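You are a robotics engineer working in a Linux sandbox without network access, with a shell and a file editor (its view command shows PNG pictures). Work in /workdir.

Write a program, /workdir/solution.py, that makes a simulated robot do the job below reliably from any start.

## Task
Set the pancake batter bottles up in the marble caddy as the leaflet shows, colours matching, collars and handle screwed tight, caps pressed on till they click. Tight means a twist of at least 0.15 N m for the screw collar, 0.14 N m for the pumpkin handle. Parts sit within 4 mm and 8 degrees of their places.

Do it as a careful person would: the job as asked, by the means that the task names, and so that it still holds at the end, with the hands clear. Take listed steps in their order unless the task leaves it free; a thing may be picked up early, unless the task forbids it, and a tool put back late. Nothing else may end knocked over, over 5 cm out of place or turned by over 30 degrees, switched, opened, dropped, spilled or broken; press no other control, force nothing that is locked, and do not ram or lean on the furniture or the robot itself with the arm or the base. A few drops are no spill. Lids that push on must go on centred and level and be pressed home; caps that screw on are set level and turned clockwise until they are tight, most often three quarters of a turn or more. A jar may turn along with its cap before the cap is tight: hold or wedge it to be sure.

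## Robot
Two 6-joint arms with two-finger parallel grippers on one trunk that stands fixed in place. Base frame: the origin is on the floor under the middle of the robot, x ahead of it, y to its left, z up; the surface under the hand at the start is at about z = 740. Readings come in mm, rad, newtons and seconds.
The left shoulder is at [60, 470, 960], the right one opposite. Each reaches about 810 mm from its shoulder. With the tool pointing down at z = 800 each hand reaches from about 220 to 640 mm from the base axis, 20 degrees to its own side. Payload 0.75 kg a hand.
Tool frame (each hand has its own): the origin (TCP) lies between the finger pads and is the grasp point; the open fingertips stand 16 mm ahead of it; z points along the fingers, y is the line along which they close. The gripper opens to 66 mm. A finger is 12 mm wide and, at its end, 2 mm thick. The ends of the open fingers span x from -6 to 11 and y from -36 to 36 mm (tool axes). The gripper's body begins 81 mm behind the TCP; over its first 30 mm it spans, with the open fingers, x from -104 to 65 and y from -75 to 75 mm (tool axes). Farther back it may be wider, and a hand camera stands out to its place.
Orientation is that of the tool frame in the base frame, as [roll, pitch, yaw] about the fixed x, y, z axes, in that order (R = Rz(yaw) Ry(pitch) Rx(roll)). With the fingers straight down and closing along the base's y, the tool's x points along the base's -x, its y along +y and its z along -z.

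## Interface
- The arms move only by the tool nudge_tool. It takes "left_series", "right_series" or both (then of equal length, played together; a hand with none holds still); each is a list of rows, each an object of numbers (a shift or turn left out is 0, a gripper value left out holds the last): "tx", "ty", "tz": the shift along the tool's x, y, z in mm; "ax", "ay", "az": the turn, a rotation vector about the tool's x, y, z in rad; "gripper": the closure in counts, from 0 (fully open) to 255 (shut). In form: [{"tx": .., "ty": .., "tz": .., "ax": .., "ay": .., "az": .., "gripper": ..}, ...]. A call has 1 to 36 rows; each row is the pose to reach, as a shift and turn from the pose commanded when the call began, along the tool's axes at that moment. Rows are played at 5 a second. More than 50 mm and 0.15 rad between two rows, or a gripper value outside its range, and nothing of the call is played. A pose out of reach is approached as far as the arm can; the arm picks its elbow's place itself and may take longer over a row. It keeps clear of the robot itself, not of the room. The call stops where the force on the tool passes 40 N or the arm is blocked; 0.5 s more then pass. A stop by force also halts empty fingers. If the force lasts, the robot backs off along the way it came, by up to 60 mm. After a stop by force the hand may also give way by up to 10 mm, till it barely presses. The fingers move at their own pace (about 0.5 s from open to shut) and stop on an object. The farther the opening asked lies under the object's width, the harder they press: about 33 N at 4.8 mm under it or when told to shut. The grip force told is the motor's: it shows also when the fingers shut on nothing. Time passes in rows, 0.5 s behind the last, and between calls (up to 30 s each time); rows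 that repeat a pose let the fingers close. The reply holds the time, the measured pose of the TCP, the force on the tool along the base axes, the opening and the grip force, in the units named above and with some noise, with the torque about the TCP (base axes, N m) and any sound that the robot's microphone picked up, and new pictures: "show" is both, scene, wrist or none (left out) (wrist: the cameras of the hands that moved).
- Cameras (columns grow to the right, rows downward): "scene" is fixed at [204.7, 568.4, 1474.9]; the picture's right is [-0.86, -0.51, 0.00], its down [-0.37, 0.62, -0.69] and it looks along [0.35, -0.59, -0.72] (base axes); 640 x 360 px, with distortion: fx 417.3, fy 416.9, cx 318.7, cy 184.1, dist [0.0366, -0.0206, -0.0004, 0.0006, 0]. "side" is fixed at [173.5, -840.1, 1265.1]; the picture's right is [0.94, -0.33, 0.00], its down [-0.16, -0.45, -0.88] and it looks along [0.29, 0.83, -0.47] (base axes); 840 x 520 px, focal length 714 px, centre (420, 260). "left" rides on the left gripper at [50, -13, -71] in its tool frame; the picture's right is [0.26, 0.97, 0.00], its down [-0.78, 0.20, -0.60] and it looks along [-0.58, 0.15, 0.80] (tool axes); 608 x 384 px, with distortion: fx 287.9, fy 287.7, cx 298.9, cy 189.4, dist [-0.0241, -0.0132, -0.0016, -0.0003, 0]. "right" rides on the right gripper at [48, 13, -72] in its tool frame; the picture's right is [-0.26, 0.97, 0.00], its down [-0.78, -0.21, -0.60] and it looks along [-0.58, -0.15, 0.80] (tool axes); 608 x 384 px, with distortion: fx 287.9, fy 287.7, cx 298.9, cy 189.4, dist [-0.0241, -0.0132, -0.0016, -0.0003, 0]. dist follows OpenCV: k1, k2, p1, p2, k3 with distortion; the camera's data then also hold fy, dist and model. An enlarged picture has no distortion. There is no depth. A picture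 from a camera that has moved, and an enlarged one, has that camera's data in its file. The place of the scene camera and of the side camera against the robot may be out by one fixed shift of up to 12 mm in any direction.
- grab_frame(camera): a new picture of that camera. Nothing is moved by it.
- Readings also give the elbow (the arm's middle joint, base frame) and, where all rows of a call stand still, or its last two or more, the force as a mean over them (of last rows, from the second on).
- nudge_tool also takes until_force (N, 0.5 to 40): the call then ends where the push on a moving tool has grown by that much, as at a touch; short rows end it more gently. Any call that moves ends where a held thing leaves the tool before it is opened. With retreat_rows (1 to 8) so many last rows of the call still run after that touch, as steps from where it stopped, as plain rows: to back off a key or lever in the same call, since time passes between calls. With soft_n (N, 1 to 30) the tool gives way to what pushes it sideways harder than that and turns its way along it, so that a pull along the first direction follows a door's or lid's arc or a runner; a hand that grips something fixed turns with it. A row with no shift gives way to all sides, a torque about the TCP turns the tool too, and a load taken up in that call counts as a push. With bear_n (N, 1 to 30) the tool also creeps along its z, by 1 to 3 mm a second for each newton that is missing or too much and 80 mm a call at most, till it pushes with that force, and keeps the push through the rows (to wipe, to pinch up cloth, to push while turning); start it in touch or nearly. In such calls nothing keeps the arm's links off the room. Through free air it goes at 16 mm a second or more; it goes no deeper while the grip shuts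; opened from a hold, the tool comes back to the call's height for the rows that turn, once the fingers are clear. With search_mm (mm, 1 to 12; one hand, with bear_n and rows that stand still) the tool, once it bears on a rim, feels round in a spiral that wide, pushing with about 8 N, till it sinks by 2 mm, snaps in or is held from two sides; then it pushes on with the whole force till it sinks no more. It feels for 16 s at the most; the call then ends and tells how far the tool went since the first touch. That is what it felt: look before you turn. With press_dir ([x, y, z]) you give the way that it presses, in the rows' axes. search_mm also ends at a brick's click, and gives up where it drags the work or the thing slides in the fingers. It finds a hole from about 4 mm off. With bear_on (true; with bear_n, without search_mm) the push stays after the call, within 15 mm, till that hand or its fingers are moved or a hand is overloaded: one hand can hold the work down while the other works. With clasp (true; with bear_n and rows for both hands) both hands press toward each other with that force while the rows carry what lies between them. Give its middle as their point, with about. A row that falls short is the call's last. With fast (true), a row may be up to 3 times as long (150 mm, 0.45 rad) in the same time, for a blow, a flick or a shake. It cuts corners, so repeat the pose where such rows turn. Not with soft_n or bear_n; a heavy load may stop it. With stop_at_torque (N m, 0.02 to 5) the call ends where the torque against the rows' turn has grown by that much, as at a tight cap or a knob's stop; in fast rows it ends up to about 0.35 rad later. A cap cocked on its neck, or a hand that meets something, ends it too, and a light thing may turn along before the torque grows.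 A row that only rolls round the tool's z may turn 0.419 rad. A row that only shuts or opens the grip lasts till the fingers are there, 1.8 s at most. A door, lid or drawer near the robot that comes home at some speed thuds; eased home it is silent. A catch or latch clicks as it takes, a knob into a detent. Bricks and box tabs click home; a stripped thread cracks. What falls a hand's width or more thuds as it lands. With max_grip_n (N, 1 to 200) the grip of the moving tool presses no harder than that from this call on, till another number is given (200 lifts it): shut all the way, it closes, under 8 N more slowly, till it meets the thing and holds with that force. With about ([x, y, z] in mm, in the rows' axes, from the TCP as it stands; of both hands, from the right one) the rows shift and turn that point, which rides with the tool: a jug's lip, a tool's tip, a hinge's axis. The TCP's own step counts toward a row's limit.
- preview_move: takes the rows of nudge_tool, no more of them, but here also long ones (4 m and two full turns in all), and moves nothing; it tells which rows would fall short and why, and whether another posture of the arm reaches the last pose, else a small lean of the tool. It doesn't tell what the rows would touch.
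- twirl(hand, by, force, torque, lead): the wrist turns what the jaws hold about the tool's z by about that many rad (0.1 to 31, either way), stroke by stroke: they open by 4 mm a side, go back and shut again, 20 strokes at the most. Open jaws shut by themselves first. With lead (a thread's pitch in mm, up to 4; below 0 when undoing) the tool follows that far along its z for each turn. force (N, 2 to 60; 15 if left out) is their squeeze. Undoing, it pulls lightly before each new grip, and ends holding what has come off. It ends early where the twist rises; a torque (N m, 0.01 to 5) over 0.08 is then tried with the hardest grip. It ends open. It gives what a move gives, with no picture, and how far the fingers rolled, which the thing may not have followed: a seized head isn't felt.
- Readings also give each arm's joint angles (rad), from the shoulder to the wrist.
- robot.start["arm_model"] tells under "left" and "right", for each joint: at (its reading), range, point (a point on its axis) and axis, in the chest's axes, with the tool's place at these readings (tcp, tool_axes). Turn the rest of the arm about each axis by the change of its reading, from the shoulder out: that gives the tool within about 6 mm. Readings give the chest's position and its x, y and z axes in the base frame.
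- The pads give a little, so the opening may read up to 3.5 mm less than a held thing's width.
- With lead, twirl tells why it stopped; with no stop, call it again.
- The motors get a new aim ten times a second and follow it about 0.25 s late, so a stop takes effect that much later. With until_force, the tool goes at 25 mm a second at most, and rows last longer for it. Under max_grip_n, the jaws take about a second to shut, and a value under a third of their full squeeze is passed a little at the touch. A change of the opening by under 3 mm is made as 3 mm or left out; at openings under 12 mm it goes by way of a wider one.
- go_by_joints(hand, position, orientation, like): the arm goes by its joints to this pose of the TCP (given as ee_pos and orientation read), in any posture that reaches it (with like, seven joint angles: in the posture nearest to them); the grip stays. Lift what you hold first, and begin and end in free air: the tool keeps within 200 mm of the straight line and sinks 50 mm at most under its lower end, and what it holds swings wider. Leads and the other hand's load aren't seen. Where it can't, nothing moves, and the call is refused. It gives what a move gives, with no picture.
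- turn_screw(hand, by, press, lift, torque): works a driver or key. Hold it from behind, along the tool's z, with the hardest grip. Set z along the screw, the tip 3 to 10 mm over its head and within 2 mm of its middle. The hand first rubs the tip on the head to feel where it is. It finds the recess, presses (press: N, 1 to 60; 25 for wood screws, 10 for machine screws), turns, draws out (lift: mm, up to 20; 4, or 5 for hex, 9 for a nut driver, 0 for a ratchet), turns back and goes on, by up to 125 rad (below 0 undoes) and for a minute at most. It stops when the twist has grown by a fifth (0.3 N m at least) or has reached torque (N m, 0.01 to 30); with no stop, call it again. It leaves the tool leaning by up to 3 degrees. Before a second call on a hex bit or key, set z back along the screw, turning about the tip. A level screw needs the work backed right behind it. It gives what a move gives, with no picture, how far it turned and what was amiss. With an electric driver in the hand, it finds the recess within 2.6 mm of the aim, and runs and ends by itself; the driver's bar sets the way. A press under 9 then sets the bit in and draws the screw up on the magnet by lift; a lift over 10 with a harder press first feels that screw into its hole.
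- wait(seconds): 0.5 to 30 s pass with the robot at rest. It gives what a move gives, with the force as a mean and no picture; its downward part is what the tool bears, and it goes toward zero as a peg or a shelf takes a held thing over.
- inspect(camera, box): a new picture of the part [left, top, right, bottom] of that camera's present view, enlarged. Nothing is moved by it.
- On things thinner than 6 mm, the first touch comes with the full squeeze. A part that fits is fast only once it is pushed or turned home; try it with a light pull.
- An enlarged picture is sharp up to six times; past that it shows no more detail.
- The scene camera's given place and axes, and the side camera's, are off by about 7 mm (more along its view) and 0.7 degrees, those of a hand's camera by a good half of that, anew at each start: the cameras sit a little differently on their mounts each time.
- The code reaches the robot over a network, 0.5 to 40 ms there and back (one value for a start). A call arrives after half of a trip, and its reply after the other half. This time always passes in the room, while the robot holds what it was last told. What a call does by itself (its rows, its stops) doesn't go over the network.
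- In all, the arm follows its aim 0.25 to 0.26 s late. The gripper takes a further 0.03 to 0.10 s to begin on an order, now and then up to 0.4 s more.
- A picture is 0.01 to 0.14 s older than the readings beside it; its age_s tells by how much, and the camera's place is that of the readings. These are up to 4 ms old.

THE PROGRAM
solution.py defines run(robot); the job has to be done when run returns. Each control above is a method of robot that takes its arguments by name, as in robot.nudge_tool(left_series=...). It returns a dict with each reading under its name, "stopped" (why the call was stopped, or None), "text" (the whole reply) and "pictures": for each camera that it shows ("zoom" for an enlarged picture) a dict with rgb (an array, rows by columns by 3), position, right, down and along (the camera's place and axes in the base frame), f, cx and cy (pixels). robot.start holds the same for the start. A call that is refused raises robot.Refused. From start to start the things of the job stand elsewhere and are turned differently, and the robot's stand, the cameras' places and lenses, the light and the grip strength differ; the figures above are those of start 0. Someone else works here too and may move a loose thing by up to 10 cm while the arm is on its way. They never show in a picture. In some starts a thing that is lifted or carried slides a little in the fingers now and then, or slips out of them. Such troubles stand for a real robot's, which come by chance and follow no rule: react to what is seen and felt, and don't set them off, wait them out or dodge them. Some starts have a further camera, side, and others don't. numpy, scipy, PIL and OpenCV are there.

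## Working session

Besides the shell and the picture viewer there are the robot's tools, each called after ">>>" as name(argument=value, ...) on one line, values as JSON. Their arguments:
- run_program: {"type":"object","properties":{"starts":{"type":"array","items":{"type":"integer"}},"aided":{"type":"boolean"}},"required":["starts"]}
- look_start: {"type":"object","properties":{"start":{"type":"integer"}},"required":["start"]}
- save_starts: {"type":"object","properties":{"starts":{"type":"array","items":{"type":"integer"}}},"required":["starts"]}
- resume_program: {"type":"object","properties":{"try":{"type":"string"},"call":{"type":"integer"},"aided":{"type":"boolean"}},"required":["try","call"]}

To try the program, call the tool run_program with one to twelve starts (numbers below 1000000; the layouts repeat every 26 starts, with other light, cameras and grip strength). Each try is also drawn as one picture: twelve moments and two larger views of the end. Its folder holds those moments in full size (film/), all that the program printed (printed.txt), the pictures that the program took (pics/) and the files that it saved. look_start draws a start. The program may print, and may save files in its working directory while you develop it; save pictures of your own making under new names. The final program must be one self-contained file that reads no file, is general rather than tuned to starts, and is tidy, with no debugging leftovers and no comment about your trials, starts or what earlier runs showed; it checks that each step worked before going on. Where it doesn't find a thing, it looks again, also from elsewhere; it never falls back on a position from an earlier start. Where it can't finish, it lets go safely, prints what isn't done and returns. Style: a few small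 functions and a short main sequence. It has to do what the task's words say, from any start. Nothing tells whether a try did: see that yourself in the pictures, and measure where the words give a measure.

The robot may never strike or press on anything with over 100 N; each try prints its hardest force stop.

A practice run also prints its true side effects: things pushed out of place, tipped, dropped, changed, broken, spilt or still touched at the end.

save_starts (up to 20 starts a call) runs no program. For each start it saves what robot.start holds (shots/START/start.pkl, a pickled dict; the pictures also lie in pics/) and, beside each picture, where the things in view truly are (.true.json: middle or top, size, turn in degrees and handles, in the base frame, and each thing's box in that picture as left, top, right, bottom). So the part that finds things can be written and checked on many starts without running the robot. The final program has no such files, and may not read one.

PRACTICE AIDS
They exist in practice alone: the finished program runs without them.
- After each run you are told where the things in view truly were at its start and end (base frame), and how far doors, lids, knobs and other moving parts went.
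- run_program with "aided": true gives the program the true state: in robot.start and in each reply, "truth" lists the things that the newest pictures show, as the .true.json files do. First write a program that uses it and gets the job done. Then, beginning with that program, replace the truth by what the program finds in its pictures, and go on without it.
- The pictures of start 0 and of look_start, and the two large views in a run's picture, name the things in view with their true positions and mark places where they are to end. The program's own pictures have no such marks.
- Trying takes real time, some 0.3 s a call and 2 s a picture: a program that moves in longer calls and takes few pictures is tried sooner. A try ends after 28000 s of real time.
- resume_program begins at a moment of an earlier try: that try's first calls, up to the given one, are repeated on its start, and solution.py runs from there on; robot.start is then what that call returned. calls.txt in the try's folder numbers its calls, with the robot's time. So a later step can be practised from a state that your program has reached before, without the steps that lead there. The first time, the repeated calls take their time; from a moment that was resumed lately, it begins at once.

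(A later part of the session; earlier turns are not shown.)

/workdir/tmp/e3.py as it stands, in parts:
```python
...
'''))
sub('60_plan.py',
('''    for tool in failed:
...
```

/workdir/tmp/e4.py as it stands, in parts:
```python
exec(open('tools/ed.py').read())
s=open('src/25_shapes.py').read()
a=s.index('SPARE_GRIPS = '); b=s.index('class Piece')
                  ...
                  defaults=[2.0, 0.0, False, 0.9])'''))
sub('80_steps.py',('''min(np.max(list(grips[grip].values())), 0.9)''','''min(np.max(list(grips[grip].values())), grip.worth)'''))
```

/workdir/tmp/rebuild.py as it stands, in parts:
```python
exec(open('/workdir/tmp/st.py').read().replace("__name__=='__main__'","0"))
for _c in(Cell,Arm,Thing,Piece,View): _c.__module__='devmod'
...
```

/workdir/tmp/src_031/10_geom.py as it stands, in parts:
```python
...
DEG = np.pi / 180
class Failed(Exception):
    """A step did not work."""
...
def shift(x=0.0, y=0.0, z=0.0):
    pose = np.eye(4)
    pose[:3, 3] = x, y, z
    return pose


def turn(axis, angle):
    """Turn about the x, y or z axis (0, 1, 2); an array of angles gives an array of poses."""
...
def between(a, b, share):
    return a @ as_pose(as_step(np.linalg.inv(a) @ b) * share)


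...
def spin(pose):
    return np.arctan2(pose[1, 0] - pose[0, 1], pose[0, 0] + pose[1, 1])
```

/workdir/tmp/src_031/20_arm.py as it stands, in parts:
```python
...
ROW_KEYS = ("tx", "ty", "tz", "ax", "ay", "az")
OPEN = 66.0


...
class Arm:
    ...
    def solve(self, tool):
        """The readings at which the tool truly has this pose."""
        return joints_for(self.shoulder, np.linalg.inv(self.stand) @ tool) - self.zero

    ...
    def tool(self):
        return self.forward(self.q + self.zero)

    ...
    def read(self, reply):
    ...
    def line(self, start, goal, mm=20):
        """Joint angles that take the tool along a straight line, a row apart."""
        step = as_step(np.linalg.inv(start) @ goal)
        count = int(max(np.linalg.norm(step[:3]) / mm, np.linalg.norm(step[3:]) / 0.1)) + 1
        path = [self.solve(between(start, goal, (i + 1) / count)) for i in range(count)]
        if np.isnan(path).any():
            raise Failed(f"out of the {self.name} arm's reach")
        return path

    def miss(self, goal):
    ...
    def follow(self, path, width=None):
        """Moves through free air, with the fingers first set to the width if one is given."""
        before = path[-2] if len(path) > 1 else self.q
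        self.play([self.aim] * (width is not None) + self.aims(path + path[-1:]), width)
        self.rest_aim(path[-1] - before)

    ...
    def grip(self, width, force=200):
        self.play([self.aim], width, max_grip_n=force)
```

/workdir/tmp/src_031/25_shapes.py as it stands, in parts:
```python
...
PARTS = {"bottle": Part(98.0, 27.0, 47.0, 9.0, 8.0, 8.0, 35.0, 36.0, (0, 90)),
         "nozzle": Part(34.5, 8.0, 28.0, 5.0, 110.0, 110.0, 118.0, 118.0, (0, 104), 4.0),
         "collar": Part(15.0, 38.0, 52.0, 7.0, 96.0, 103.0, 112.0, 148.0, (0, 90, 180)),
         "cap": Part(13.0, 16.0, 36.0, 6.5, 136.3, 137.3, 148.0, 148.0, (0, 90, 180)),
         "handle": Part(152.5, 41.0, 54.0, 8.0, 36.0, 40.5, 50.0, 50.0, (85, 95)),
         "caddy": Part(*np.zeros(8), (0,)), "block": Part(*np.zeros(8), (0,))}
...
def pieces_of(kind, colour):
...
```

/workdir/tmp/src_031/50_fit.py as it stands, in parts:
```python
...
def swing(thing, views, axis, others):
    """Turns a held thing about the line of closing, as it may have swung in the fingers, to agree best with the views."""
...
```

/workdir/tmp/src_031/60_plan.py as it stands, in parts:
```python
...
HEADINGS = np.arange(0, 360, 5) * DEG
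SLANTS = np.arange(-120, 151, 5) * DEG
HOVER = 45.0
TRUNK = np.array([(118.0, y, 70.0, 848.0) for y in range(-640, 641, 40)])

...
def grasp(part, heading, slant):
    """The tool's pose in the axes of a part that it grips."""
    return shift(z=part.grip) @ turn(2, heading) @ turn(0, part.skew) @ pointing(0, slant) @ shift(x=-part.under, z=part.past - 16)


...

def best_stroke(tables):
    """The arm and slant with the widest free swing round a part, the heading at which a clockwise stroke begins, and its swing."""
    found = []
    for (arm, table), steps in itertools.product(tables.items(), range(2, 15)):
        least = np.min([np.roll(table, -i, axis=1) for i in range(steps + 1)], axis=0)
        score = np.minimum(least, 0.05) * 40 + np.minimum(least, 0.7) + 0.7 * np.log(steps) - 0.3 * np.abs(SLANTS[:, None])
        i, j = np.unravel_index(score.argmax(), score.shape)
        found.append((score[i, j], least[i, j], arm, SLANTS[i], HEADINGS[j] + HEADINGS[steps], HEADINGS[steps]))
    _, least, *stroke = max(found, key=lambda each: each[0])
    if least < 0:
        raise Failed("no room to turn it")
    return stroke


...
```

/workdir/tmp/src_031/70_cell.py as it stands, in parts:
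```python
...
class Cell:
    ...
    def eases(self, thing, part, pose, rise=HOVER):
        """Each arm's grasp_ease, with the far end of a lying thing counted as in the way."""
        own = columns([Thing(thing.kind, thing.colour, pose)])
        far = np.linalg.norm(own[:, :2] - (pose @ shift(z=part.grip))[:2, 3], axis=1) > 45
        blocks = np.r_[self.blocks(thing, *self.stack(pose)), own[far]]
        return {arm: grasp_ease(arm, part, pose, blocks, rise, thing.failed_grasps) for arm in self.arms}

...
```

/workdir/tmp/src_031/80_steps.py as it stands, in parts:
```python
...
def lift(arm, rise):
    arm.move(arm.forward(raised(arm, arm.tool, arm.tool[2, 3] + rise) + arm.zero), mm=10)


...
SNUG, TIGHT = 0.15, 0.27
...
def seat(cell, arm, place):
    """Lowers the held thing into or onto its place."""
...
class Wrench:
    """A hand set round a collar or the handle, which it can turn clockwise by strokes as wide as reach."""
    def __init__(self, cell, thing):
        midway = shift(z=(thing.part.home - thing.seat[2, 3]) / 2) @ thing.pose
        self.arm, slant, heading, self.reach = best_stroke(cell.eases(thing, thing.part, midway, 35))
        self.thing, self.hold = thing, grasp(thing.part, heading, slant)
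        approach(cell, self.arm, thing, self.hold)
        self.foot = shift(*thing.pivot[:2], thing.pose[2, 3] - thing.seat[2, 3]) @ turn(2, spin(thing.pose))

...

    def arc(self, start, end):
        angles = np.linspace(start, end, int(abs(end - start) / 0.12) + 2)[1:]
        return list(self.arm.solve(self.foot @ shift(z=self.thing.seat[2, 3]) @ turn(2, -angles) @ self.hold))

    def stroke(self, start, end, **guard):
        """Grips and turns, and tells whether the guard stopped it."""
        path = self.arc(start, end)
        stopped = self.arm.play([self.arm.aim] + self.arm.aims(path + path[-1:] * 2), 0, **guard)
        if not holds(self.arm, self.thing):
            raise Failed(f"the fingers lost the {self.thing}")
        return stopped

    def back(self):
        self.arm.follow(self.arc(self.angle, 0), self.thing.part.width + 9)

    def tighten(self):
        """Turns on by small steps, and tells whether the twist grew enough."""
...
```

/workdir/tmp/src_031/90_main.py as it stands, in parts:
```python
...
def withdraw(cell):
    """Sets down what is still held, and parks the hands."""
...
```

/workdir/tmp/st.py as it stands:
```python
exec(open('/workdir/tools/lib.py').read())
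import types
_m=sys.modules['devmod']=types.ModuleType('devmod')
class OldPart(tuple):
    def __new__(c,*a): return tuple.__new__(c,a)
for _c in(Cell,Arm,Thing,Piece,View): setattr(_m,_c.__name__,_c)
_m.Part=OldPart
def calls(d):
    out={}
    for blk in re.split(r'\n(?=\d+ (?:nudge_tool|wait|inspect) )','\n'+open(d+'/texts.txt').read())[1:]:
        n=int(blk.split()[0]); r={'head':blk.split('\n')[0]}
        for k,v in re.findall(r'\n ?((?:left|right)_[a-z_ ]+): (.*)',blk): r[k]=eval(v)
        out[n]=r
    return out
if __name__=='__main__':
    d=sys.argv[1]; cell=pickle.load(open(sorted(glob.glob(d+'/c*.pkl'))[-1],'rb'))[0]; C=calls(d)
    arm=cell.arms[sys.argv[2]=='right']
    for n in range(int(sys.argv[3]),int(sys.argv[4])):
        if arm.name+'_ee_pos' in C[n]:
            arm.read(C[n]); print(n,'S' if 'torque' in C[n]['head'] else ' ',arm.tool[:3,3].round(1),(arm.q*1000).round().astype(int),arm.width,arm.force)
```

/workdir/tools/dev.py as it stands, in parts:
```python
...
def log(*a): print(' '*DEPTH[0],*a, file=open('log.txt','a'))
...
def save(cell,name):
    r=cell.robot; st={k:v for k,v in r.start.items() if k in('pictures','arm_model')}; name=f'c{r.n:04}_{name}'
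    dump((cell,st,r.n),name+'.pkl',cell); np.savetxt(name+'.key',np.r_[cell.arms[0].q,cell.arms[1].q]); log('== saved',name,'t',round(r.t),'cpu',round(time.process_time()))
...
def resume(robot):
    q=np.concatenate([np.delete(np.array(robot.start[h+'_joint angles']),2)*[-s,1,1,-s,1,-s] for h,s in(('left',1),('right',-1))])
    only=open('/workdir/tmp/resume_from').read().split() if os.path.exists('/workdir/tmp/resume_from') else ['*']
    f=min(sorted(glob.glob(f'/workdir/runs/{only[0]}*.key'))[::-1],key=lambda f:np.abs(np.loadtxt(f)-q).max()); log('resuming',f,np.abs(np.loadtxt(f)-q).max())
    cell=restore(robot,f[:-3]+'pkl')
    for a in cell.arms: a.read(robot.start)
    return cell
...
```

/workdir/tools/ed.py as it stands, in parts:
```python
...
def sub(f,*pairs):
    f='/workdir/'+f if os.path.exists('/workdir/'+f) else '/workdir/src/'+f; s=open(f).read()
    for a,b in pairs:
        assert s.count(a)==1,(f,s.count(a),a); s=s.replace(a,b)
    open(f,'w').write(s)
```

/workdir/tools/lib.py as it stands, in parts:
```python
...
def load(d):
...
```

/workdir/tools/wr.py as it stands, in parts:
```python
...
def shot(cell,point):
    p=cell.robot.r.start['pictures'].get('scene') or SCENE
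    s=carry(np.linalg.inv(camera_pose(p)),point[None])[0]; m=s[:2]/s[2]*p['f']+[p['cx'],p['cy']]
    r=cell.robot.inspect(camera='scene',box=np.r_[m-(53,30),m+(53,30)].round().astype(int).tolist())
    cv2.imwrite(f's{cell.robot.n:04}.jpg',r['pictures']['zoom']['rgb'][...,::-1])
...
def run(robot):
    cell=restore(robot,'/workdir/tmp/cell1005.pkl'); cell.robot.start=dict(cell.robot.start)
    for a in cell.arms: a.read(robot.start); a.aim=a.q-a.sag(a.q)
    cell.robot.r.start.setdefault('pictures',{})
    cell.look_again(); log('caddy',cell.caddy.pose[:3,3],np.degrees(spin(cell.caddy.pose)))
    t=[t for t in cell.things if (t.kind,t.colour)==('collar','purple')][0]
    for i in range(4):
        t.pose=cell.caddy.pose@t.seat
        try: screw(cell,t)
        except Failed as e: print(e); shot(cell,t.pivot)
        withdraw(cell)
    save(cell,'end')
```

View /workdir/tmp/m.png

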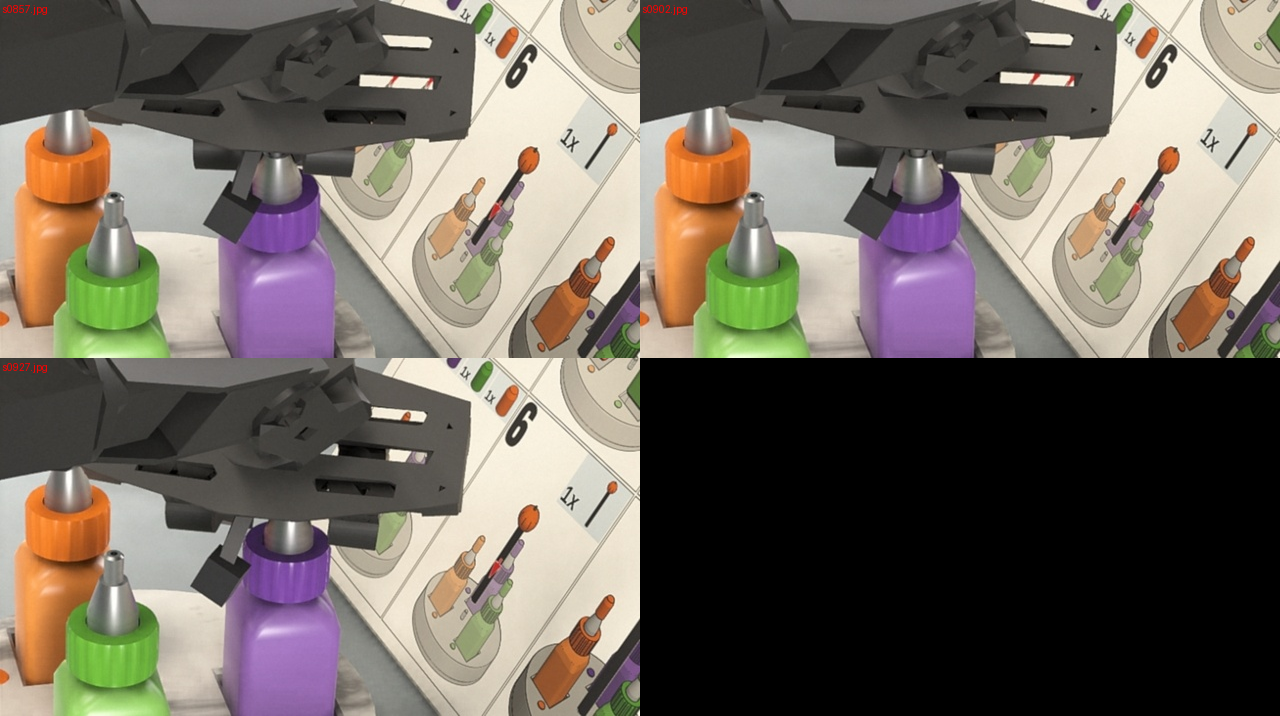

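```bash
cd /workdir; cat > tmp/tb.py <<'E'
exec(open('/workdir/tmp/st.py').read().replace("__name__=='__main__'","0"))
_m.Part=Part
cell=pickle.load(open('tmp/cell1005.pkl','rb'))[0]
t=[t for t in cell.things if (t.kind,t.colour)==('collar','purple')][0]
pose=shift(*t.pose[:3,3])
E=cell.eases(t,t.part,pose,35)
for arm in cell.arms:
    tools=pose@grasp(t.part,HEADINGS,SLANTS[:,None]); el=arm.solve(tools)[...,2]
    js=[j for j in range(72) if E[arm][:,j].max()>-0.6]
    print(arm.name,'   '+' '.join(f'{np.degrees(HEADINGS[j]):9.0f}' for j in js))
    for i,s in enumerate(SLANTS):
        if 0.4<s<1.1: print(f'{np.degrees(s):5.0f}   '+' '.join(f'{E[arm][i,j]:5.2f}/{el[i,j]*10:3.1f}' if E[arm][i,j]>-5 else ' '*9 for j in js))
E
python3 tmp/tb.py | cut -c1-230
```

```text
left            0       100       105       110       115       120       125       130       145       150       155       160       165       170       175       280       285       290       295       300       305       310   
   25                                                                                                                                                                                                                                 
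   30                                                                                                                                                                                                                                 
   35                                                                                                                                                                                                                                 
   40                                                                                                                                                                                                  0.27/5.7  0.49/6.3  0.10/6.7 -0
   45                                                                                                                                                                              0.20/5.8  0.08/6.8  0.35/7.6  0.35/8.1  0.06/8.4 -0
   50                                                                                                                                                                    0.24/6.1  0.05/7.3 -0.26/8.2 -0.10/8.8 -0.26/9.3  0.05/9.6 -0
   55                                                                                                                                                          0.11/5.8  0.15/7.3 -0.36/8.4 -0.51/9.2 -0.45/9.8 -0.51/10.3 -0.62/10.6 
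   60   -0.57/6.1                                                                                                                                              0.20/6.8  0.14/8.1 -0.32/9.2 -0.92/10.0 -0.57/10.6 -0.57/11.0          
right            0         5        10        15        20        25        30        35        40        45        50        55        60        65        70        75        80       180       185       190       195       200  
   25                                                                                                                                                                                                                                 
   30                                                                                                                                                                                                                                 
   35                                                                                                                                                                                                                                 
   40                                            0.14/5.4  0.13/6.2 -0.12/6.7 -0.31/7.0 -0.29/7.1 -0.29/7.1 -0.13/6.8  0.46/6.4  0.32/5.8                                                                                             
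   45                        0.07/5.4  0.35/6.6  0.59/7.4  0.18/8.0 -0.47/8.4 -0.69/8.7 -0.59/8.8 -0.62/8.7 -0.19/8.5  0.35/8.2  0.35/7.7  0.20/7.0  0.08/5.9                                                                         
   50             -0.26/5.6 -0.04/7.0  0.05/8.0  0.16/8.7  0.06/9.3 -0.40/9.6 -0.59/9.9 -0.60/10.0 -0.71/9.9 -0.21/9.8 -0.05/9.4 -0.26/9.0 -0.26/8.3 -0.04/7.4  0.05/6.2                                                              
   55             -0.51/6.9 -0.51/8.1  0.02/9.0  0.11/9.7 -0.50/10.2 -0.66/10.6 -0.66/10.8 -0.66/10.9 -0.74/10.9 -0.62/10.7 -0.26/10.4 -0.35/9.9 -0.51/9.3 -0.51/8.5  0.03/7.4  0.14/5.9                                              
   60   -0.57/6.2 -0.91/7.8 -0.60/8.9 -0.54/9.8 -0.48/10.5 -0.49/11.0 -1.10/11.3                               -0.92/11.4 -0.54/11.1 -0.54/10.7 -0.91/10.1 -0.59/9.3 -0.02/8.3  0.23/6.9                                              
```

```bash
cd /workdir && python3 - <<'E'
exec(open('tools/ed.py').read())
sub('20_arm.py',
('''        path = [self.solve(between(start, goal, (i + 1) / count)) for i in range(count)]
        if np.isnan(path).any():
            raise Failed(f"out of the {self.name} arm's reach")
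        return path
''','''        return self.through([between(start, goal, (i + 1) / count) for i in range(count)])

    def through(self, tools):
        path = self.solve(np.array(tools))
        if np.isnan(path).any():
            raise Failed(f"out of the {self.name} arm's reach")
        return list(path)

    def slowly(self, path):
        """The path with more rows where the elbow bends fast, since it would lag there and throw the hand off its way."""
        legs = zip([self.q, *path], path)
        return [q for a, b in legs for q in np.linspace(a, b, 2 + int(abs(b[2] - a[2]) / BEND_PER_ROW))[1:]]
'''),
('''OPEN = 66.0
''','''OPEN, BEND_PER_ROW = 66.0, 0.03
'''))
sub('80_steps.py',
('''    def arc(self, start, end):
        angles = np.linspace(start, end, int(abs(end - start) / 0.12) + 2)[1:]
        return list(self.arm.solve(self.foot @ shift(z=self.thing.seat[2, 3]) @ turn(2, -angles) @ self.hold))
''','''    def tool(self, angle):
        return self.foot @ shift(z=self.thing.seat[2, 3]) @ turn(2, -angle) @ self.hold

    def arc(self, start, end):
        angles = np.linspace(start, end, int(abs(end - start) / 0.12) + 2)[1:]
        return self.arm.slowly(self.arm.through(self.tool(angles)))
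'''))
E
python3 - <<'E'
s=open('/workdir/tools/wr.py').read()
i=s.index("    for i in range(4):")
s=s[:i]+'''    global BEND_PER_ROW
    for rate in (0.03,0.06,0.03):
        BEND_PER_ROW=rate; log('RATE',rate)
        t.pose=cell.caddy.pose@t.seat
        try:
            w=Wrench(cell,t)
            for k in range(2):
                w.stroke(0,w.reach,stop_at_torque=SNUG); w.back(); log('tight',w.tighten()); w.back()
            if rate==0.06: continue
            for k in range(3):
                w.arm.follow(w.arc(0,w.reach)); w.stroke(w.reach,0); w.arm.grip(47)
            for k in range(4):
                w.stroke(0,w.reach,stop_at_torque=SNUG); w.back()
        except Failed as e: print(e); shot(cell,t.pivot); cell.arms[1].grip(50)
        finally: cell.arms[1].grip(50); lift(cell.arms[1],30)
    withdraw(cell)
    save(cell,'end')
'''
open('/workdir/tools/wr.py','w').write(s)
E
tools/build.sh tools/dev.py tools/wr.py
```

```text
(no output)
```

>>> resume_program(try="031_start1005", call=824, aided=true)

```text
start 1005: the program ran to its end; ended at 1748 s after 128 calls; force stops 0; side effects: none; picture: runs/034_start1005/film.png
truly, at the start (base frame, mm): batter bottle middle [610.0, 367.0, 795.0], turned -101.0 degrees; piping nozzle middle [469.0, -250.0, 759.0], turned 174.0 degrees; batter bottle middle [356.0, 116.0, 795.0], turned -147.0 degrees; piping nozzle middle [347.0, -91.0, 759.0], turned -99.0 degrees; batter bottle middle [574.0, 255.0, 795.0], turned 35.0 degrees; piping nozzle middle [376.0, -225.0, 759.0], turned 106.0 degrees; screw collar middle [726.0, -336.0, 750.0], turned -43.0 degrees; nozzle cap middle [436.0, -151.0, 751.0], turned -26.0 degrees; screw collar middle [563.0, -283.0, 750.0], turned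 72.0 degrees; nozzle cap middle [607.0, -204.0, 751.0], turned 4.0 degrees; screw collar middle [423.0, -400.0, 750.0], turned 135.0 degrees; nozzle cap middle [527.0, -190.0, 751.0], turned 124.0 degrees; pumpkin handle middle [423.0, 273.0, 755.0], turned -79.0 degrees; marble caddy middle [540.0, -10.0, 765.0], turned -90.0 degrees
truly, at the end (base frame, mm): batter bottle middle [515.0, 38.0, 803.0], turned -95.0 degrees; piping nozzle middle [510.0, -62.0, 869.0], turned 127.0 degrees; batter bottle middle [510.0, -62.0, 803.0], turned 175.0 degrees; piping nozzle middle [600.0, -17.0, 869.0], turned -69.0 degrees; batter bottle middle [600.0, -17.0, 803.0], turned 87.0 degrees; piping nozzle middle [515.0, 39.0, 869.0], turned 177.0 degrees; screw collar middle [515.0, 38.0, 846.0], turned -177.0 degrees; nozzle cap middle [436.0, -151.0, 751.0], turned -26.0 degrees; screw collar middle [510.0, -62.0, 846.0], turned -47.0 degrees; nozzle cap middle [607.0, -204.0, 751.0], turned 4.0 degrees; screw collar middle [600.0, -17.0, 846.0], turned -74.0 degrees; nozzle cap middle [527.0, -190.0, 751.0], turned 124.0 degrees; pumpkin handle middle [423.0, 273.0, 755.0], turned -79.0 degrees; sugar pumpkin middle [430.0, 440.0, 769.0], turned -90.0 degrees; fence biscuit middle [430.0, 522.0, 771.0], turned -90.0 degrees; bat biscuit middle [485.0, 530.0, 781.0], turned -90.0 degrees
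```

```bash
cd /workdir; grep -E "W |RATE|tight|stroke right|FAILED|reach|settle" runs/034_start1005/log.txt | cut -c1-130
```

```text
 RATE 0.03
 stroke right 45.0 [75. 20.]
 settle 4 [-1.09 -0.58 -3.57] [-0.3  0.6 -0.2]
 settle 0 [ 0.24  0.53 -1.4 ] [ 0.1 -0.1 -0.2]
 W 850 stroke a   2.0 d [ 1.06  1.04 -2.07] F [-3.51  3.13 -2.  ] Tz 0.00 w 37.0 el 0.49
 W 851 back a   0.2 d [-1.02 -0.92 -1.2 ] F [-3.8   2.49  0.4 ] Tz -0.02 w 46.9 el 0.46
 W 852 stroke a   2.5 d [-1.96 -0.21 -1.74] F [ 0.83 -2.36  0.5 ] Tz 0.27 w 37.2 el 0.56
 W 853 stroke a   5.5 d [-1.89 -0.26 -1.52] F [ 0.2  -2.84  1.2 ] Tz 0.28 w 37.1 el 0.64
 tight True
 W 854 back a  -0.1 d [ 0.9  -0.27  4.83] F [-2.01  1.79  0.5 ] Tz -0.03 w 47.0 el 0.46
 W 855 stroke a   1.4 d [ 0.05 -0.05  4.49] F [-1.11  1.11 -0.1 ] Tz -0.04 w 37.2 el 0.52
 W 856 back a  -0.4 d [ 1.1   1.17 -0.34] F [-2.11  2.19  0.7 ] Tz -0.04 w 47.2 el 0.43
 W 857 stroke a   2.7 d [-0.61  0.59 -1.6 ] F [ 1.82 -2.43  0.5 ] Tz 0.28 w 37.1 el 0.56
 tight True
 W 858 back a   0.0 d [ 1.53 -0.65  5.06] F [ 0.98 -0.12  1.1 ] Tz -0.07 w 47.0 el 0.46
 W 860 stroke a   0.1 d [ 0.15  1.2  -2.06] F [-2.4   2.71  0.8 ] Tz -0.07 w 36.2 el 0.44
 W 863 stroke a   0.2 d [ 0.4  -0.7  -2.43] F [ 2.16 -1.22 -0.6 ] Tz -0.01 w 36.7 el 0.40
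 W 866 stroke a   0.2 d [ 0.26  0.06 -0.61] F [-1.37  2.4  -0.4 ] Tz -0.08 w 36.8 el 0.46
 W 868 stroke a  20.0 d [ 0.14 -0.83  0.34] F [ 4.78 -1.03 -0.2 ] Tz 0.03 w 37.0 el 0.81
 W 869 back a   0.4 d [ 1.27 -0.63  5.16] F [-0.61  0.96  0.4 ] Tz -0.04 w 47.0 el 0.45
 W 870 stroke a  19.6 d [-0.17 -1.22  4.11] F [ 3.39 -1.22  1.3 ] Tz 0.04 w 37.0 el 0.82
 W 871 back a  -0.4 d [1.69 0.46 5.31] F [-1.21 -0.15  0.3 ] Tz -0.05 w 46.9 el 0.44
 W 872 stroke a   3.4 d [ 0.14 -0.56  4.48] F [-1.2   0.94  1.4 ] Tz -0.08 w 36.1 el 0.54
 W 873 back a  -0.3 d [-0.02  1.31 -1.53] F [-3.58  4.98  1.  ] Tz -0.01 w 47.0 el 0.46
 W 874 stroke a   2.0 d [-0.77  1.1  -2.02] F [-1.38  2.17 -0.9 ] Tz -0.05 w 36.1 el 0.54
 W 875 back a  -0.4 d [ 1.96 -1.98  3.93] F [ 0.71 -0.62  0.9 ] Tz -0.05 w 47.0 el 0.39
 RATE 0.06
 stroke right 45.0 [75. 20.]
 settle 1 [ 1.45  0.12 -0.44] [-0.  -0.4  0. ]
 settle 8 [  0.55  -0.55 -10.3 ] [-0.1  0.3 -0.5]
 W 892 stroke a   7.7 d [ -2.7    1.13 -11.05] F [-0.7   0.34 -0.1 ] Tz -0.04 w 36.0 el 0.65
 W 893 back a  -0.4 d [ 0.72 -1.21  2.71] F [ 1.78 -1.76  0.2 ] Tz 0.01 w 47.0 el 0.39
 W 894 stroke a   2.8 d [-3.43  0.21  1.12] F [-6.37  4.73  0.2 ] Tz 0.03 w 37.0 el 0.53
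 W 895 stroke a   5.7 d [-1.09  0.62  0.59] F [ 1.25 -0.67  0.9 ] Tz 0.17 w 36.6 el 0.59
 W 896 stroke a   8.4 d [-1.35  0.87  0.22] F [ 1.53 -1.6   0.5 ] Tz 0.21 w 36.5 el 0.66
 W 897 stroke a  11.4 d [-1.28  0.48  0.01] F [ 4.23 -2.14  1.3 ] Tz 0.20 w 36.2 el 0.71
 W 898 stroke a  14.5 d [-2.09  0.13 -0.27] F [ 3.43 -1.77  1.2 ] Tz 0.37 w 36.2 el 0.76
 tight True
 W 899 back a  -0.3 d [-0.26  0.75 -8.87] F [ 3.52 -2.7  -0.8 ] Tz -0.03 w 47.2 el 0.37
 W 900 stroke a   0.4 d [-0.16  0.36 -6.85] F [-1.96  1.59  0.1 ] Tz -0.02 w 37.0 el 0.41
 W 901 back a   0.2 d [ 0.22  1.12 -3.72] F [ 2.31 -1.38 -2.  ] Tz -0.04 w 46.9 el 0.43
 W 902 stroke a   2.4 d [-2.53  1.71 -3.93] F [-0.01 -1.17 -0.7 ] Tz 0.32 w 37.0 el 0.54
 tight True
 W 903 back a  -0.7 d [1.04 1.6  0.16] F [-1.84  1.65 -0.2 ] Tz 0.02 w 46.9 el 0.37
 RATE 0.03
 stroke right 45.0 [75. 20.]
 settle 1 [-0.09 -0.08 -2.02] [-0.4  0.1  0.1]
 settle 7 [ 0.83 -0.32  2.99] [ 0.1 -0.4 -0.1]
 W 919 stroke a   2.1 d [ 1.18 -0.46  7.34] F [-5.88  5.05 -3.  ] Tz 0.02 w 37.2 el 0.49
 W 920 back a  -0.2 d [ 4.93 -3.31 11.58] F [ 1.54 -1.31  0.7 ] Tz -0.04 w 47.2 el 0.36
 W 921 stroke a   2.5 d [-0.08 -0.35  9.52] F [-1.53  2.53 -0.5 ] Tz 0.22 w 36.4 el 0.55
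 W 922 stroke a   5.6 d [1.69 0.88 8.6 ] F [ 3.14 -1.83  3.4 ] Tz 0.08 w 35.8 el 0.61
 W 923 stroke a   8.7 d [1.85 0.81 8.75] F [ 6.45 -2.33  2.9 ] Tz 0.18 w 35.4 el 0.67
 W 924 stroke a  11.6 d [2.33 0.62 8.97] F [ 6.22 -3.9   2.4 ] Tz 0.30 w 35.2 el 0.71
 tight True
 W 925 back a  -0.3 d [ 0.38 -0.83  0.15] F [ 1.16  0.66 -0.6 ] Tz -0.05 w 47.2 el 0.37
 W 926 stroke a  -0.1 d [-0.18 -0.24 -0.37] F [-2.23  1.83 -1.6 ] Tz -0.02 w 37.0 el 0.41
 W 927 back a  -0.2 d [1.87 0.15 1.52] F [ 0.32 -0.01 -0.8 ] Tz -0.01 w 47.0 el 0.37
 W 928 stroke a   2.9 d [-2.51  0.84  0.3 ] F [-4.8   3.58  0.  ] Tz 0.19 w 37.1 el 0.54
 W 929 stroke a   5.5 d [-1.43  0.08  0.15] F [-0.83 -0.34  3.2 ] Tz 0.31 w 37.1 el 0.60
 tight True
 W 930 back a  -0.1 d [ 0.27  0.71 -8.06] F [ 1.26 -1.39 -0.4 ] Tz -0.04 w 47.0 el 0.38
 W 932 stroke a   0.4 d [ 0.07  0.94 -4.03] F [ 0.43 -0.7   0.  ] Tz -0.05 w 35.8 el 0.42
 W 935 stroke a   0.0 d [-0.8   0.36 -1.68] F [-1.33  1.27 -1.1 ] Tz -0.06 w 36.6 el 0.43
 W 938 stroke a  -0.0 d [ 2.78  0.04 -2.15] F [ 3.01 -2.32  2.2 ] Tz 0.03 w 36.5 el 0.35
 W 940 stroke a  19.7 d [-2.1  -0.59 -6.47] F [ 5.55 -2.09 -3.  ] Tz 0.05 w 36.5 el 0.80
 W 941 back a  -0.1 d [ 1.31 -0.46  0.05] F [ 0.21 -1.71  0.3 ] Tz -0.01 w 47.5 el 0.34
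 W 942 stroke a  20.1 d [-1.79 -0.88 -2.38] F [ 2.43 -1.55  2.  ] Tz 0.09 w 37.0 el 0.82
 W 943 back a  -0.0 d [ 0.28  0.56 -3.18] F [ 1.09 -0.82  0.5 ] Tz -0.02 w 46.9 el 0.43
 W 944 stroke a  10.7 d [-2.39  0.75 -4.23] F [-0.68  0.43  0.1 ] Tz 0.00 w 36.2 el 0.71
 W 945 back a  -0.1 d [ 0.98 -0.03 -0.87] F [ 2.09 -2.08 -0.4 ] Tz 0.01 w 47.2 el 0.37
 W 946 stroke a   1.3 d [-0.13 -0.51 -2.51] F [-2.43  1.62  1.2 ] Tz 0.00 w 37.0 el 0.43
 W 947 back a  -0.3 d [2.43 0.21 2.04] F [ 1.38 -0.42 -0.4 ] Tz -0.04 w 46.9 el 0.35
```

```bash
cd /workdir && cat > tmp/sc.py <<'E'
exec(open('/workdir/tmp/st.py').read().replace("__name__=='__main__'","0"))
rows=[]
for d in sorted(glob.glob('runs/02[26]_start*')+glob.glob('runs/032_*')):
    C=calls(d); series=[]; last=-9
    for n,r in C.items():
        if 'stop_at_torque' in r['head']:
            if n-last>12: series.append([])
            last=n; h='left' if 'left_series' in r['head'] else 'right'
            series[-1].append((C[n-1][h+'_ee_pos'][2],C[n-1][h+'_joint angles'][3]))
    for s in series:
        s=np.array(s)
        if len(s)<10: continue
        k=np.arange(len(s)); res=s[:,0]-np.polyval(np.polyfit(k,s[:,0],1),k)
        rows.append((np.median(s[:,1]),len(s),res.std(),res.max(),res.min(),d[5:]))
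for r in sorted(rows)[:34]: print('el %.2f n %d sd %.1f max %.1f min %.1f %s'%r)
E
python3 tmp/sc.py
```

```text
el 0.47 n 82 sd 3.1 max 7.1 min -10.4 032_start1005
el 0.48 n 51 sd 2.4 max 3.6 min -9.1 022_start46
el 0.49 n 51 sd 2.2 max 5.5 min -6.9 032_start1008
el 0.50 n 51 sd 2.0 max 3.5 min -6.1 022_start34
el 0.56 n 52 sd 0.7 max 1.3 min -2.8 022_start29
el 0.56 n 64 sd 2.0 max 3.3 min -9.8 026_start58
el 0.56 n 83 sd 1.1 max 2.4 min -3.7 026_start56
el 0.61 n 64 sd 1.2 max 2.9 min -4.2 022_start36
el 0.67 n 23 sd 1.7 max 6.0 min -2.7 026_start54
el 0.69 n 21 sd 1.1 max 2.5 min -2.5 026_start61
el 0.70 n 20 sd 1.3 max 2.4 min -3.8 026_start63
el 0.71 n 16 sd 1.2 max 2.2 min -2.3 026_start52
el 0.71 n 16 sd 1.1 max 2.3 min -2.4 022_start34
el 0.71 n 18 sd 1.0 max 1.2 min -2.4 022_start34
el 0.71 n 21 sd 0.7 max 1.6 min -2.3 022_start48
el 0.71 n 18 sd 1.1 max 1.9 min -2.6 022_start29
el 0.71 n 18 sd 0.8 max 1.3 min -1.6 032_start1005
el 0.72 n 18 sd 1.1 max 1.7 min -3.3 026_start52
el 0.73 n 18 sd 1.0 max 1.9 min -2.9 022_start46
el 0.73 n 18 sd 1.1 max 1.4 min -2.2 032_start1005
el 0.73 n 16 sd 0.9 max 1.6 min -2.1 026_start63
el 0.73 n 18 sd 0.9 max 1.1 min -2.6 026_start61
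el 0.73 n 18 sd 1.1 max 2.1 min -3.3 022_start34
el 0.74 n 18 sd 1.3 max 3.4 min -1.6 032_start1008
el 0.74 n 18 sd 0.6 max 1.1 min -1.1 026_start58
el 0.74 n 18 sd 0.9 max 1.5 min -2.0 026_start59
el 0.76 n 18 sd 1.0 max 1.6 min -2.4 026_start52
el 0.77 n 16 sd 0.8 max 1.7 min -1.1 026_start54
el 0.78 n 18 sd 1.1 max 1.9 min -2.2 022_start48
el 0.79 n 18 sd 0.7 max 1.2 min -1.5 026_start63
el 0.79 n 18 sd 0.5 max 1.1 min -0.9 026_start54
el 0.79 n 18 sd 1.5 max 1.6 min -4.3 022_start39
el 0.80 n 16 sd 0.8 max 1.7 min -1.4 026_start57
el 0.81 n 18 sd 0.6 max 1.7 min -1.1 022_start50
```

```bash
cd /workdir && python3 - <<'E'
exec(open('tools/ed.py').read())
sub('60_plan.py',
('''def best_stroke(tables):
    """The arm and slant with the widest free swing round a part, the heading at which a clockwise stroke begins, and its swing."""
    found = []
    for (arm, table), steps in itertools.product(tables.items(), range(2, 15)):
        least = np.min([np.roll(table, -i, axis=1) for i in range(steps + 1)], axis=0)
''','''def steady(arm, part, pose, table):
    """The grasp_ease, with grasps at nearly full stretch put last: there the hand doesn't keep its height."""
    bend = arm.solve(pose @ grasp(part, HEADINGS, SLANTS[:, None]))[..., 2]
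    return np.where(bend > STEADY_BEND, table, table.clip(None, 0.01))


def best_stroke(part, pose, tables):
    """The arm and slant with the widest free swing round a part, the heading at which a clockwise stroke begins, and its swing."""
    found, tables = [], {arm: steady(arm, part, pose, table) for arm, table in tables.items()}
    for (arm, table), steps in itertools.product(tables.items(), range(2, 15)):
        least = np.min([np.roll(table, -i, axis=1) for i in range(steps + 1)], axis=0)
'''),
('HOVER = 45.0\n','HOVER, STEADY_BEND = 45.0, 0.63\n'))
sub('80_steps.py',('best_stroke(cell.eases(thing, thing.part, midway, 35))','best_stroke(thing.part, midway, cell.eases(thing, thing.part, midway, 35))'))
E
cat > tmp/tb2.py <<'E'
exec(open('/workdir/tmp/st.py').read().replace("__name__=='__main__'","0"))
for d in sorted(glob.glob('runs/02[26]_start*')+glob.glob('runs/032_*')):
    f=glob.glob(d+'/c*_cap_purple.pkl') or (glob.glob(d+'/c*_end.pkl') if '032' in d else [])
    if not f: continue
    cell=pickle.load(open(f[0],'rb'))[0]
    for t in cell.things: t.pieces=pieces_of(t.kind,t.colour); t.part=PARTS[t.kind]; t.failed_grasps=[]
    out=[]
    for col in sys.argv[1:]:
        t=[t for t in cell.things if (t.kind,t.colour)==('collar',col)][0]
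        pose=shift(z=3.5)@t.pose; E=cell.eases(t,t.part,pose,35)
        for STEADY_BEND in (0,0.58,0.63):
            arm,sl,h,reach=best_stroke(t.part,pose,E)
            hs=h-np.arange(0,reach+.01,5*DEG); i=np.abs(SLANTS-sl).argmin(); js=np.round(hs/(5*DEG)).astype(int)%72
            out.append(f'{arm.name[0]} s{sl/DEG:.0f} h{(h+spin(pose))/DEG%360:3.0f} r{reach/DEG:.0f} ease {E[arm][i,js].min():.2f} el {arm.solve(pose@grasp(t.part,hs,sl))[:,2].min():.2f}')
    print(d[5:].ljust(14),cell.caddy.pose[:2,3].round(),' | '.join(out))
E
python3 tmp/tb2.py purple; python3 tmp/tb2.py green | cut -c1-150
```

```text
022_start29    [591.  91.] l s40 h  0 r25 ease 0.17 el 0.55 | l s45 h  5 r25 ease 0.12 el 0.60 | l s40 h355 r20 ease 0.24 el 0.66
022_start34    [535. -13.] r s45 h 80 r25 ease 0.13 el 0.55 | r s40 h 70 r15 ease 0.40 el 0.64 | r s40 h 70 r15 ease 0.40 el 0.64
022_start36    [539. -10.] r s45 h 75 r20 ease 0.13 el 0.58 | r s45 h 75 r20 ease 0.13 el 0.58 | r s45 h 70 r15 ease 0.13 el 0.70
022_start39    [543.  91.] l s30 h355 r70 ease 0.53 el 0.65 | l s30 h355 r70 ease 0.53 el 0.65 | l s30 h355 r70 ease 0.53 el 0.65
022_start46    [540. -17.] r s45 h 79 r25 ease 0.13 el 0.54 | r s40 h 69 r15 ease 0.40 el 0.63 | r s45 h 74 r20 ease 0.13 el 0.68
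022_start48    [535.  93.] l s25 h356 r60 ease 0.85 el 0.72 | l s25 h356 r60 ease 0.85 el 0.72 | l s25 h356 r60 ease 0.85 el 0.72
022_start50    [544.  91.] l s30 h355 r70 ease 0.53 el 0.65 | l s30 h355 r70 ease 0.53 el 0.65 | l s30 h355 r70 ease 0.53 el 0.65
026_start52    [540.  -1.] l s45 h306 r15 ease 0.13 el 0.63 | l s45 h306 r15 ease 0.13 el 0.63 | l s45 h306 r15 ease 0.13 el 0.63
026_start54    [533. -56.] r s30 h 65 r55 ease 0.53 el 0.67 | r s30 h 65 r55 ease 0.53 el 0.67 | r s30 h 65 r55 ease 0.53 el 0.67
026_start56    [537. -13.] r s40 h 70 r15 ease 0.32 el 0.58 | r s40 h 70 r15 ease 0.32 el 0.58 | r s45 h 75 r20 ease 0.13 el 0.65
026_start57    [536.  87.] l s30 h354 r70 ease 0.53 el 0.69 | l s30 h354 r70 ease 0.53 el 0.69 | l s30 h354 r70 ease 0.53 el 0.69
026_start58    [546. -17.] r s45 h 74 r20 ease 0.13 el 0.57 | r s40 h 64 r10 ease 0.41 el 0.61 | r s45 h 69 r15 ease 0.13 el 0.70
026_start59    [545.  37.] l s45 h305 r25 ease 0.13 el 0.59 | l s45 h305 r25 ease 0.13 el 0.59 | l s40 h355 r20 ease 0.24 el 0.66
026_start61    [538.  92.] l s25 h355 r60 ease 0.78 el 0.70 | l s25 h355 r60 ease 0.78 el 0.70 | l s25 h355 r60 ease 0.78 el 0.70
026_start63    [592. -64.] r s45 h 20 r15 ease 0.12 el 0.58 | r s45 h 20 r15 ease 0.12 el 0.58 | r s50 h 25 r15 ease 0.05 el 0.83
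032_start1005  [544.  -1.] r s45 h 71 r15 ease 0.13 el 0.55 | l s45 h306 r15 ease 0.13 el 0.60 | r s50 h 26 r15 ease 0.05 el 0.72
032_start1008  [540. -17.] r s45 h 79 r25 ease 0.13 el 0.54 | r s40 h 69 r15 ease 0.40 el 0.63 | r s45 h 74 r20 ease 0.13 el 0.68
022_start29    [591.  91.] l s30 h355 r70 ease 0.82 el 0.72 | l s30 h355 r70 ease 0.82 el 0.72 | l s30 h355 r70 ease 0.82 el 0.72
022_start34    [535. -13.] r s10 h 70 r70 ease 0.72 el 0.70 | r s10 h 70 r70 ease 0.72 el 0.70 | r s10 h 70 r70 ease 0.72 el 0.70
022_start36    [539. -10.] r s15 h 70 r70 ease 1.06 el 0.79 | r s15 h 70 r70 ease 1.06 el 0.79 | r s15 h 70 r70 ease 1.06 el 0.79
022_start39    [543.  91.] l s20 h340 r70 ease 0.80 el 0.71 | l s20 h340 r70 ease 0.80 el 0.71 | l s20 h340 r70 ease 0.80 el 0.71
022_start46    [540. -17.] r s10 h 74 r70 ease 0.80 el 0.72 | r s10 h 74 r70 ease 0.80 el 0.72 | r s10 h 74 r70 ease 0.80 el 0.72
022_start48    [535.  93.] l s15 h346 r70 ease 0.71 el 0.70 | l s15 h346 r70 ease 0.71 el 0.70 | l s15 h346 r70 ease 0.71 el 0.70
022_start50    [544.  91.] l s20 h340 r70 ease 0.79 el 0.71 | l s20 h340 r70 ease 0.79 el 0.71 | l s20 h340 r70 ease 0.79 el 0.71
026_start52    [540.  -1.] r s15 h 71 r70 ease 0.78 el 0.71 | r s15 h 71 r70 ease 0.78 el 0.71 | r s15 h 71 r70 ease 0.78 el 0.71
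026_start54    [533. -56.] r s0 h 70 r70 ease 0.82 el 0.73 | r s0 h 70 r70 ease 0.82 el 0.73 | r s0 h 70 r70 ease 0.82 el 0.73
026_start56    [537. -13.] r s15 h 70 r70 ease 1.06 el 0.81 | r s15 h 70 r70 ease 1.06 el 0.81 | r s15 h 70 r70 ease 1.06 el 0.81
026_start57    [536.  87.] l s20 h339 r70 ease 0.96 el 0.74 | l s20 h339 r70 ease 0.96 el 0.74 | l s20 h339 r70 ease 0.96 el 0.74
026_start58    [546. -17.] r s15 h 69 r70 ease 1.05 el 0.78 | r s15 h 69 r70 ease 1.05 el 0.78 | r s15 h 69 r70 ease 1.05 el 0.78
026_start59    [545.  37.] r s25 h 80 r70 ease 0.92 el 0.74 | r s25 h 80 r70 ease 0.92 el 0.74 | r s25 h 80 r70 ease 0.92 el 0.74
026_start61    [538.  92.] l s15 h350 r70 ease 0.83 el 0.72 | l s15 h350 r70 ease 0.83 el 0.72 | l s15 h350 r70 ease 0.83 el 0.72
026_start63    [592. -64.] r s15 h 70 r70 ease 1.01 el 0.76 | r s15 h 70 r70 ease 1.01 el 0.76 | r s15 h 70 r70 ease 1.01 el 0.76
032_start1005  [544.  -1.] r s15 h 76 r70 ease 0.84 el 0.73 | r s15 h 76 r70 ease 0.84 el 0.73 | r s15 h 76 r70 ease 0.84 el 0.73
032_start1008  [540. -17.] r s10 h 74 r70 ease 0.82 el 0.72 | r s10 h 74 r70 ease 0.82 el 0.72 | r s10 h 74 r70 ease 0.82 el 0.72
```

```bash
cd /workdir && python3 - <<'E'
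exec(open('tools/ed.py').read())
sub('60_plan.py',('45.0, 0.63','45.0, 0.58'))
sub('20_arm.py',('66.0, 0.03','66.0, 0.04'))
E
(python3 tools/fake.py 0 3 17 | grep " t " & python3 tools/fake.py 11 7 20 | grep " t "; wait); grep -h "stroke [lr]" tmp/fake{0,3,17,11,7,20}/log.txt | tr -s ' ' | tr '\n' '|'; tools/build.sh && cp solution.py tmp/sol_035.py && rm -rf tmp/src_035 && cp -r src tmp/src_035; diff tmp/sol_031.py solution.py
```

```text
11 t 859 cpu 26 {'relay': 1, 'FAILED': 0, 'LIMIT': 0, 'NEAR': 0}
7 t 846 cpu 19 {'relay': 0, 'FAILED': 0, 'LIMIT': 0, 'NEAR': 0}
20 t 869 cpu 40 {'relay': 1, 'FAILED': 0, 'LIMIT': 0, 'NEAR': 0}
0 t 875 cpu 45 {'relay': 1, 'FAILED': 0, 'LIMIT': 0, 'NEAR': 0}
3 t 972 cpu 65 {'relay': 5, 'FAILED': 0, 'LIMIT': 0, 'NEAR': 0}
17 t 835 cpu 18 {'relay': 0, 'FAILED': 0, 'LIMIT': 0, 'NEAR': 0}
 stroke left 20.0 [330. 70.]| stroke right 15.0 [85. 70.]| stroke right 45.0 [45. 20.]| stroke right 40.0 [150. 70.]| stroke left 10.0 [110. 70.]| stroke left 30.0 [220. 70.]| stroke left 45.0 [175. 25.]| stroke left 35.0 [75. 70.]| stroke left 20.0 [365. 70.]| stroke right 15.0 [285. 70.]| stroke right 45.0 [190. 20.]| stroke right 40.0 [150. 70.]| stroke right 35.0 [105. 65.]| stroke right 15.0 [395. 70.]| stroke right 50.0 [365. 15.]| stroke right 40.0 [110. 70.]| stroke left 5.0 [350. 70.]| stroke right 25.0 [190. 70.]| stroke left 30.0 [180. 25.]| stroke left 35.0 [315. 70.]| stroke left 20.0 [380. 70.]| stroke right 15.0 [220. 70.]| stroke right 45.0 [95. 20.]| stroke right 40.0 [135. 70.]|102c102
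< OPEN = 66.0
---
> OPEN, BEND_PER_ROW = 66.0, 0.04
225c225,228
<         path = [self.solve(between(start, goal, (i + 1) / count)) for i in range(count)]
---
>         return self.through([between(start, goal, (i + 1) / count) for i in range(count)])
> 
>     def through(self, tools):
>         path = self.solve(np.array(tools))
228c231,236
<         return path
---
>         return list(path)
> 
>     def slowly(self, path):
>         """The path with more rows where the elbow bends fast, since it would lag there and throw the hand off its way."""
>         legs = zip([self.q, *path], path)
>         return [q for a, b in legs for q in np.linspace(a, b, 2 + int(abs(b[2] - a[2]) / BEND_PER_ROW))[1:]]
816c824
< HOVER = 45.0
---
> HOVER, STEADY_BEND = 45.0, 0.58
891c899,905
< def best_stroke(tables):
---
> def steady(arm, part, pose, table):
>     """The grasp_ease, with grasps at nearly full stretch put last: there the hand doesn't keep its height."""
>     bend = arm.solve(pose @ grasp(part, HEADINGS, SLANTS[:, None]))[..., 2]
>     return np.where(bend > STEADY_BEND, table, table.clip(None, 0.01))
> 
> 
> def best_stroke(part, pose, tables):
893c907
<     found = []
---
>     found, tables = [], {arm: steady(arm, part, pose, table) for arm, table in tables.items()}
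1400c1414
<         self.arm, slant, heading, self.reach = best_stroke(cell.eases(thing, thing.part, midway, 35))
---
>         self.arm, slant, heading, self.reach = best_stroke(thing.part, midway, cell.eases(thing, thing.part, midway, 35))
1408a1423,1425
>     def tool(self, angle):
>         return self.foot @ shift(z=self.thing.seat[2, 3]) @ turn(2, -angle) @ self.hold
> 
1411c1428
<         return list(self.arm.solve(self.foot @ shift(z=self.thing.seat[2, 3]) @ turn(2, -angles) @ self.hold))
---
>         return self.arm.slowly(self.arm.through(self.tool(angles)))
```

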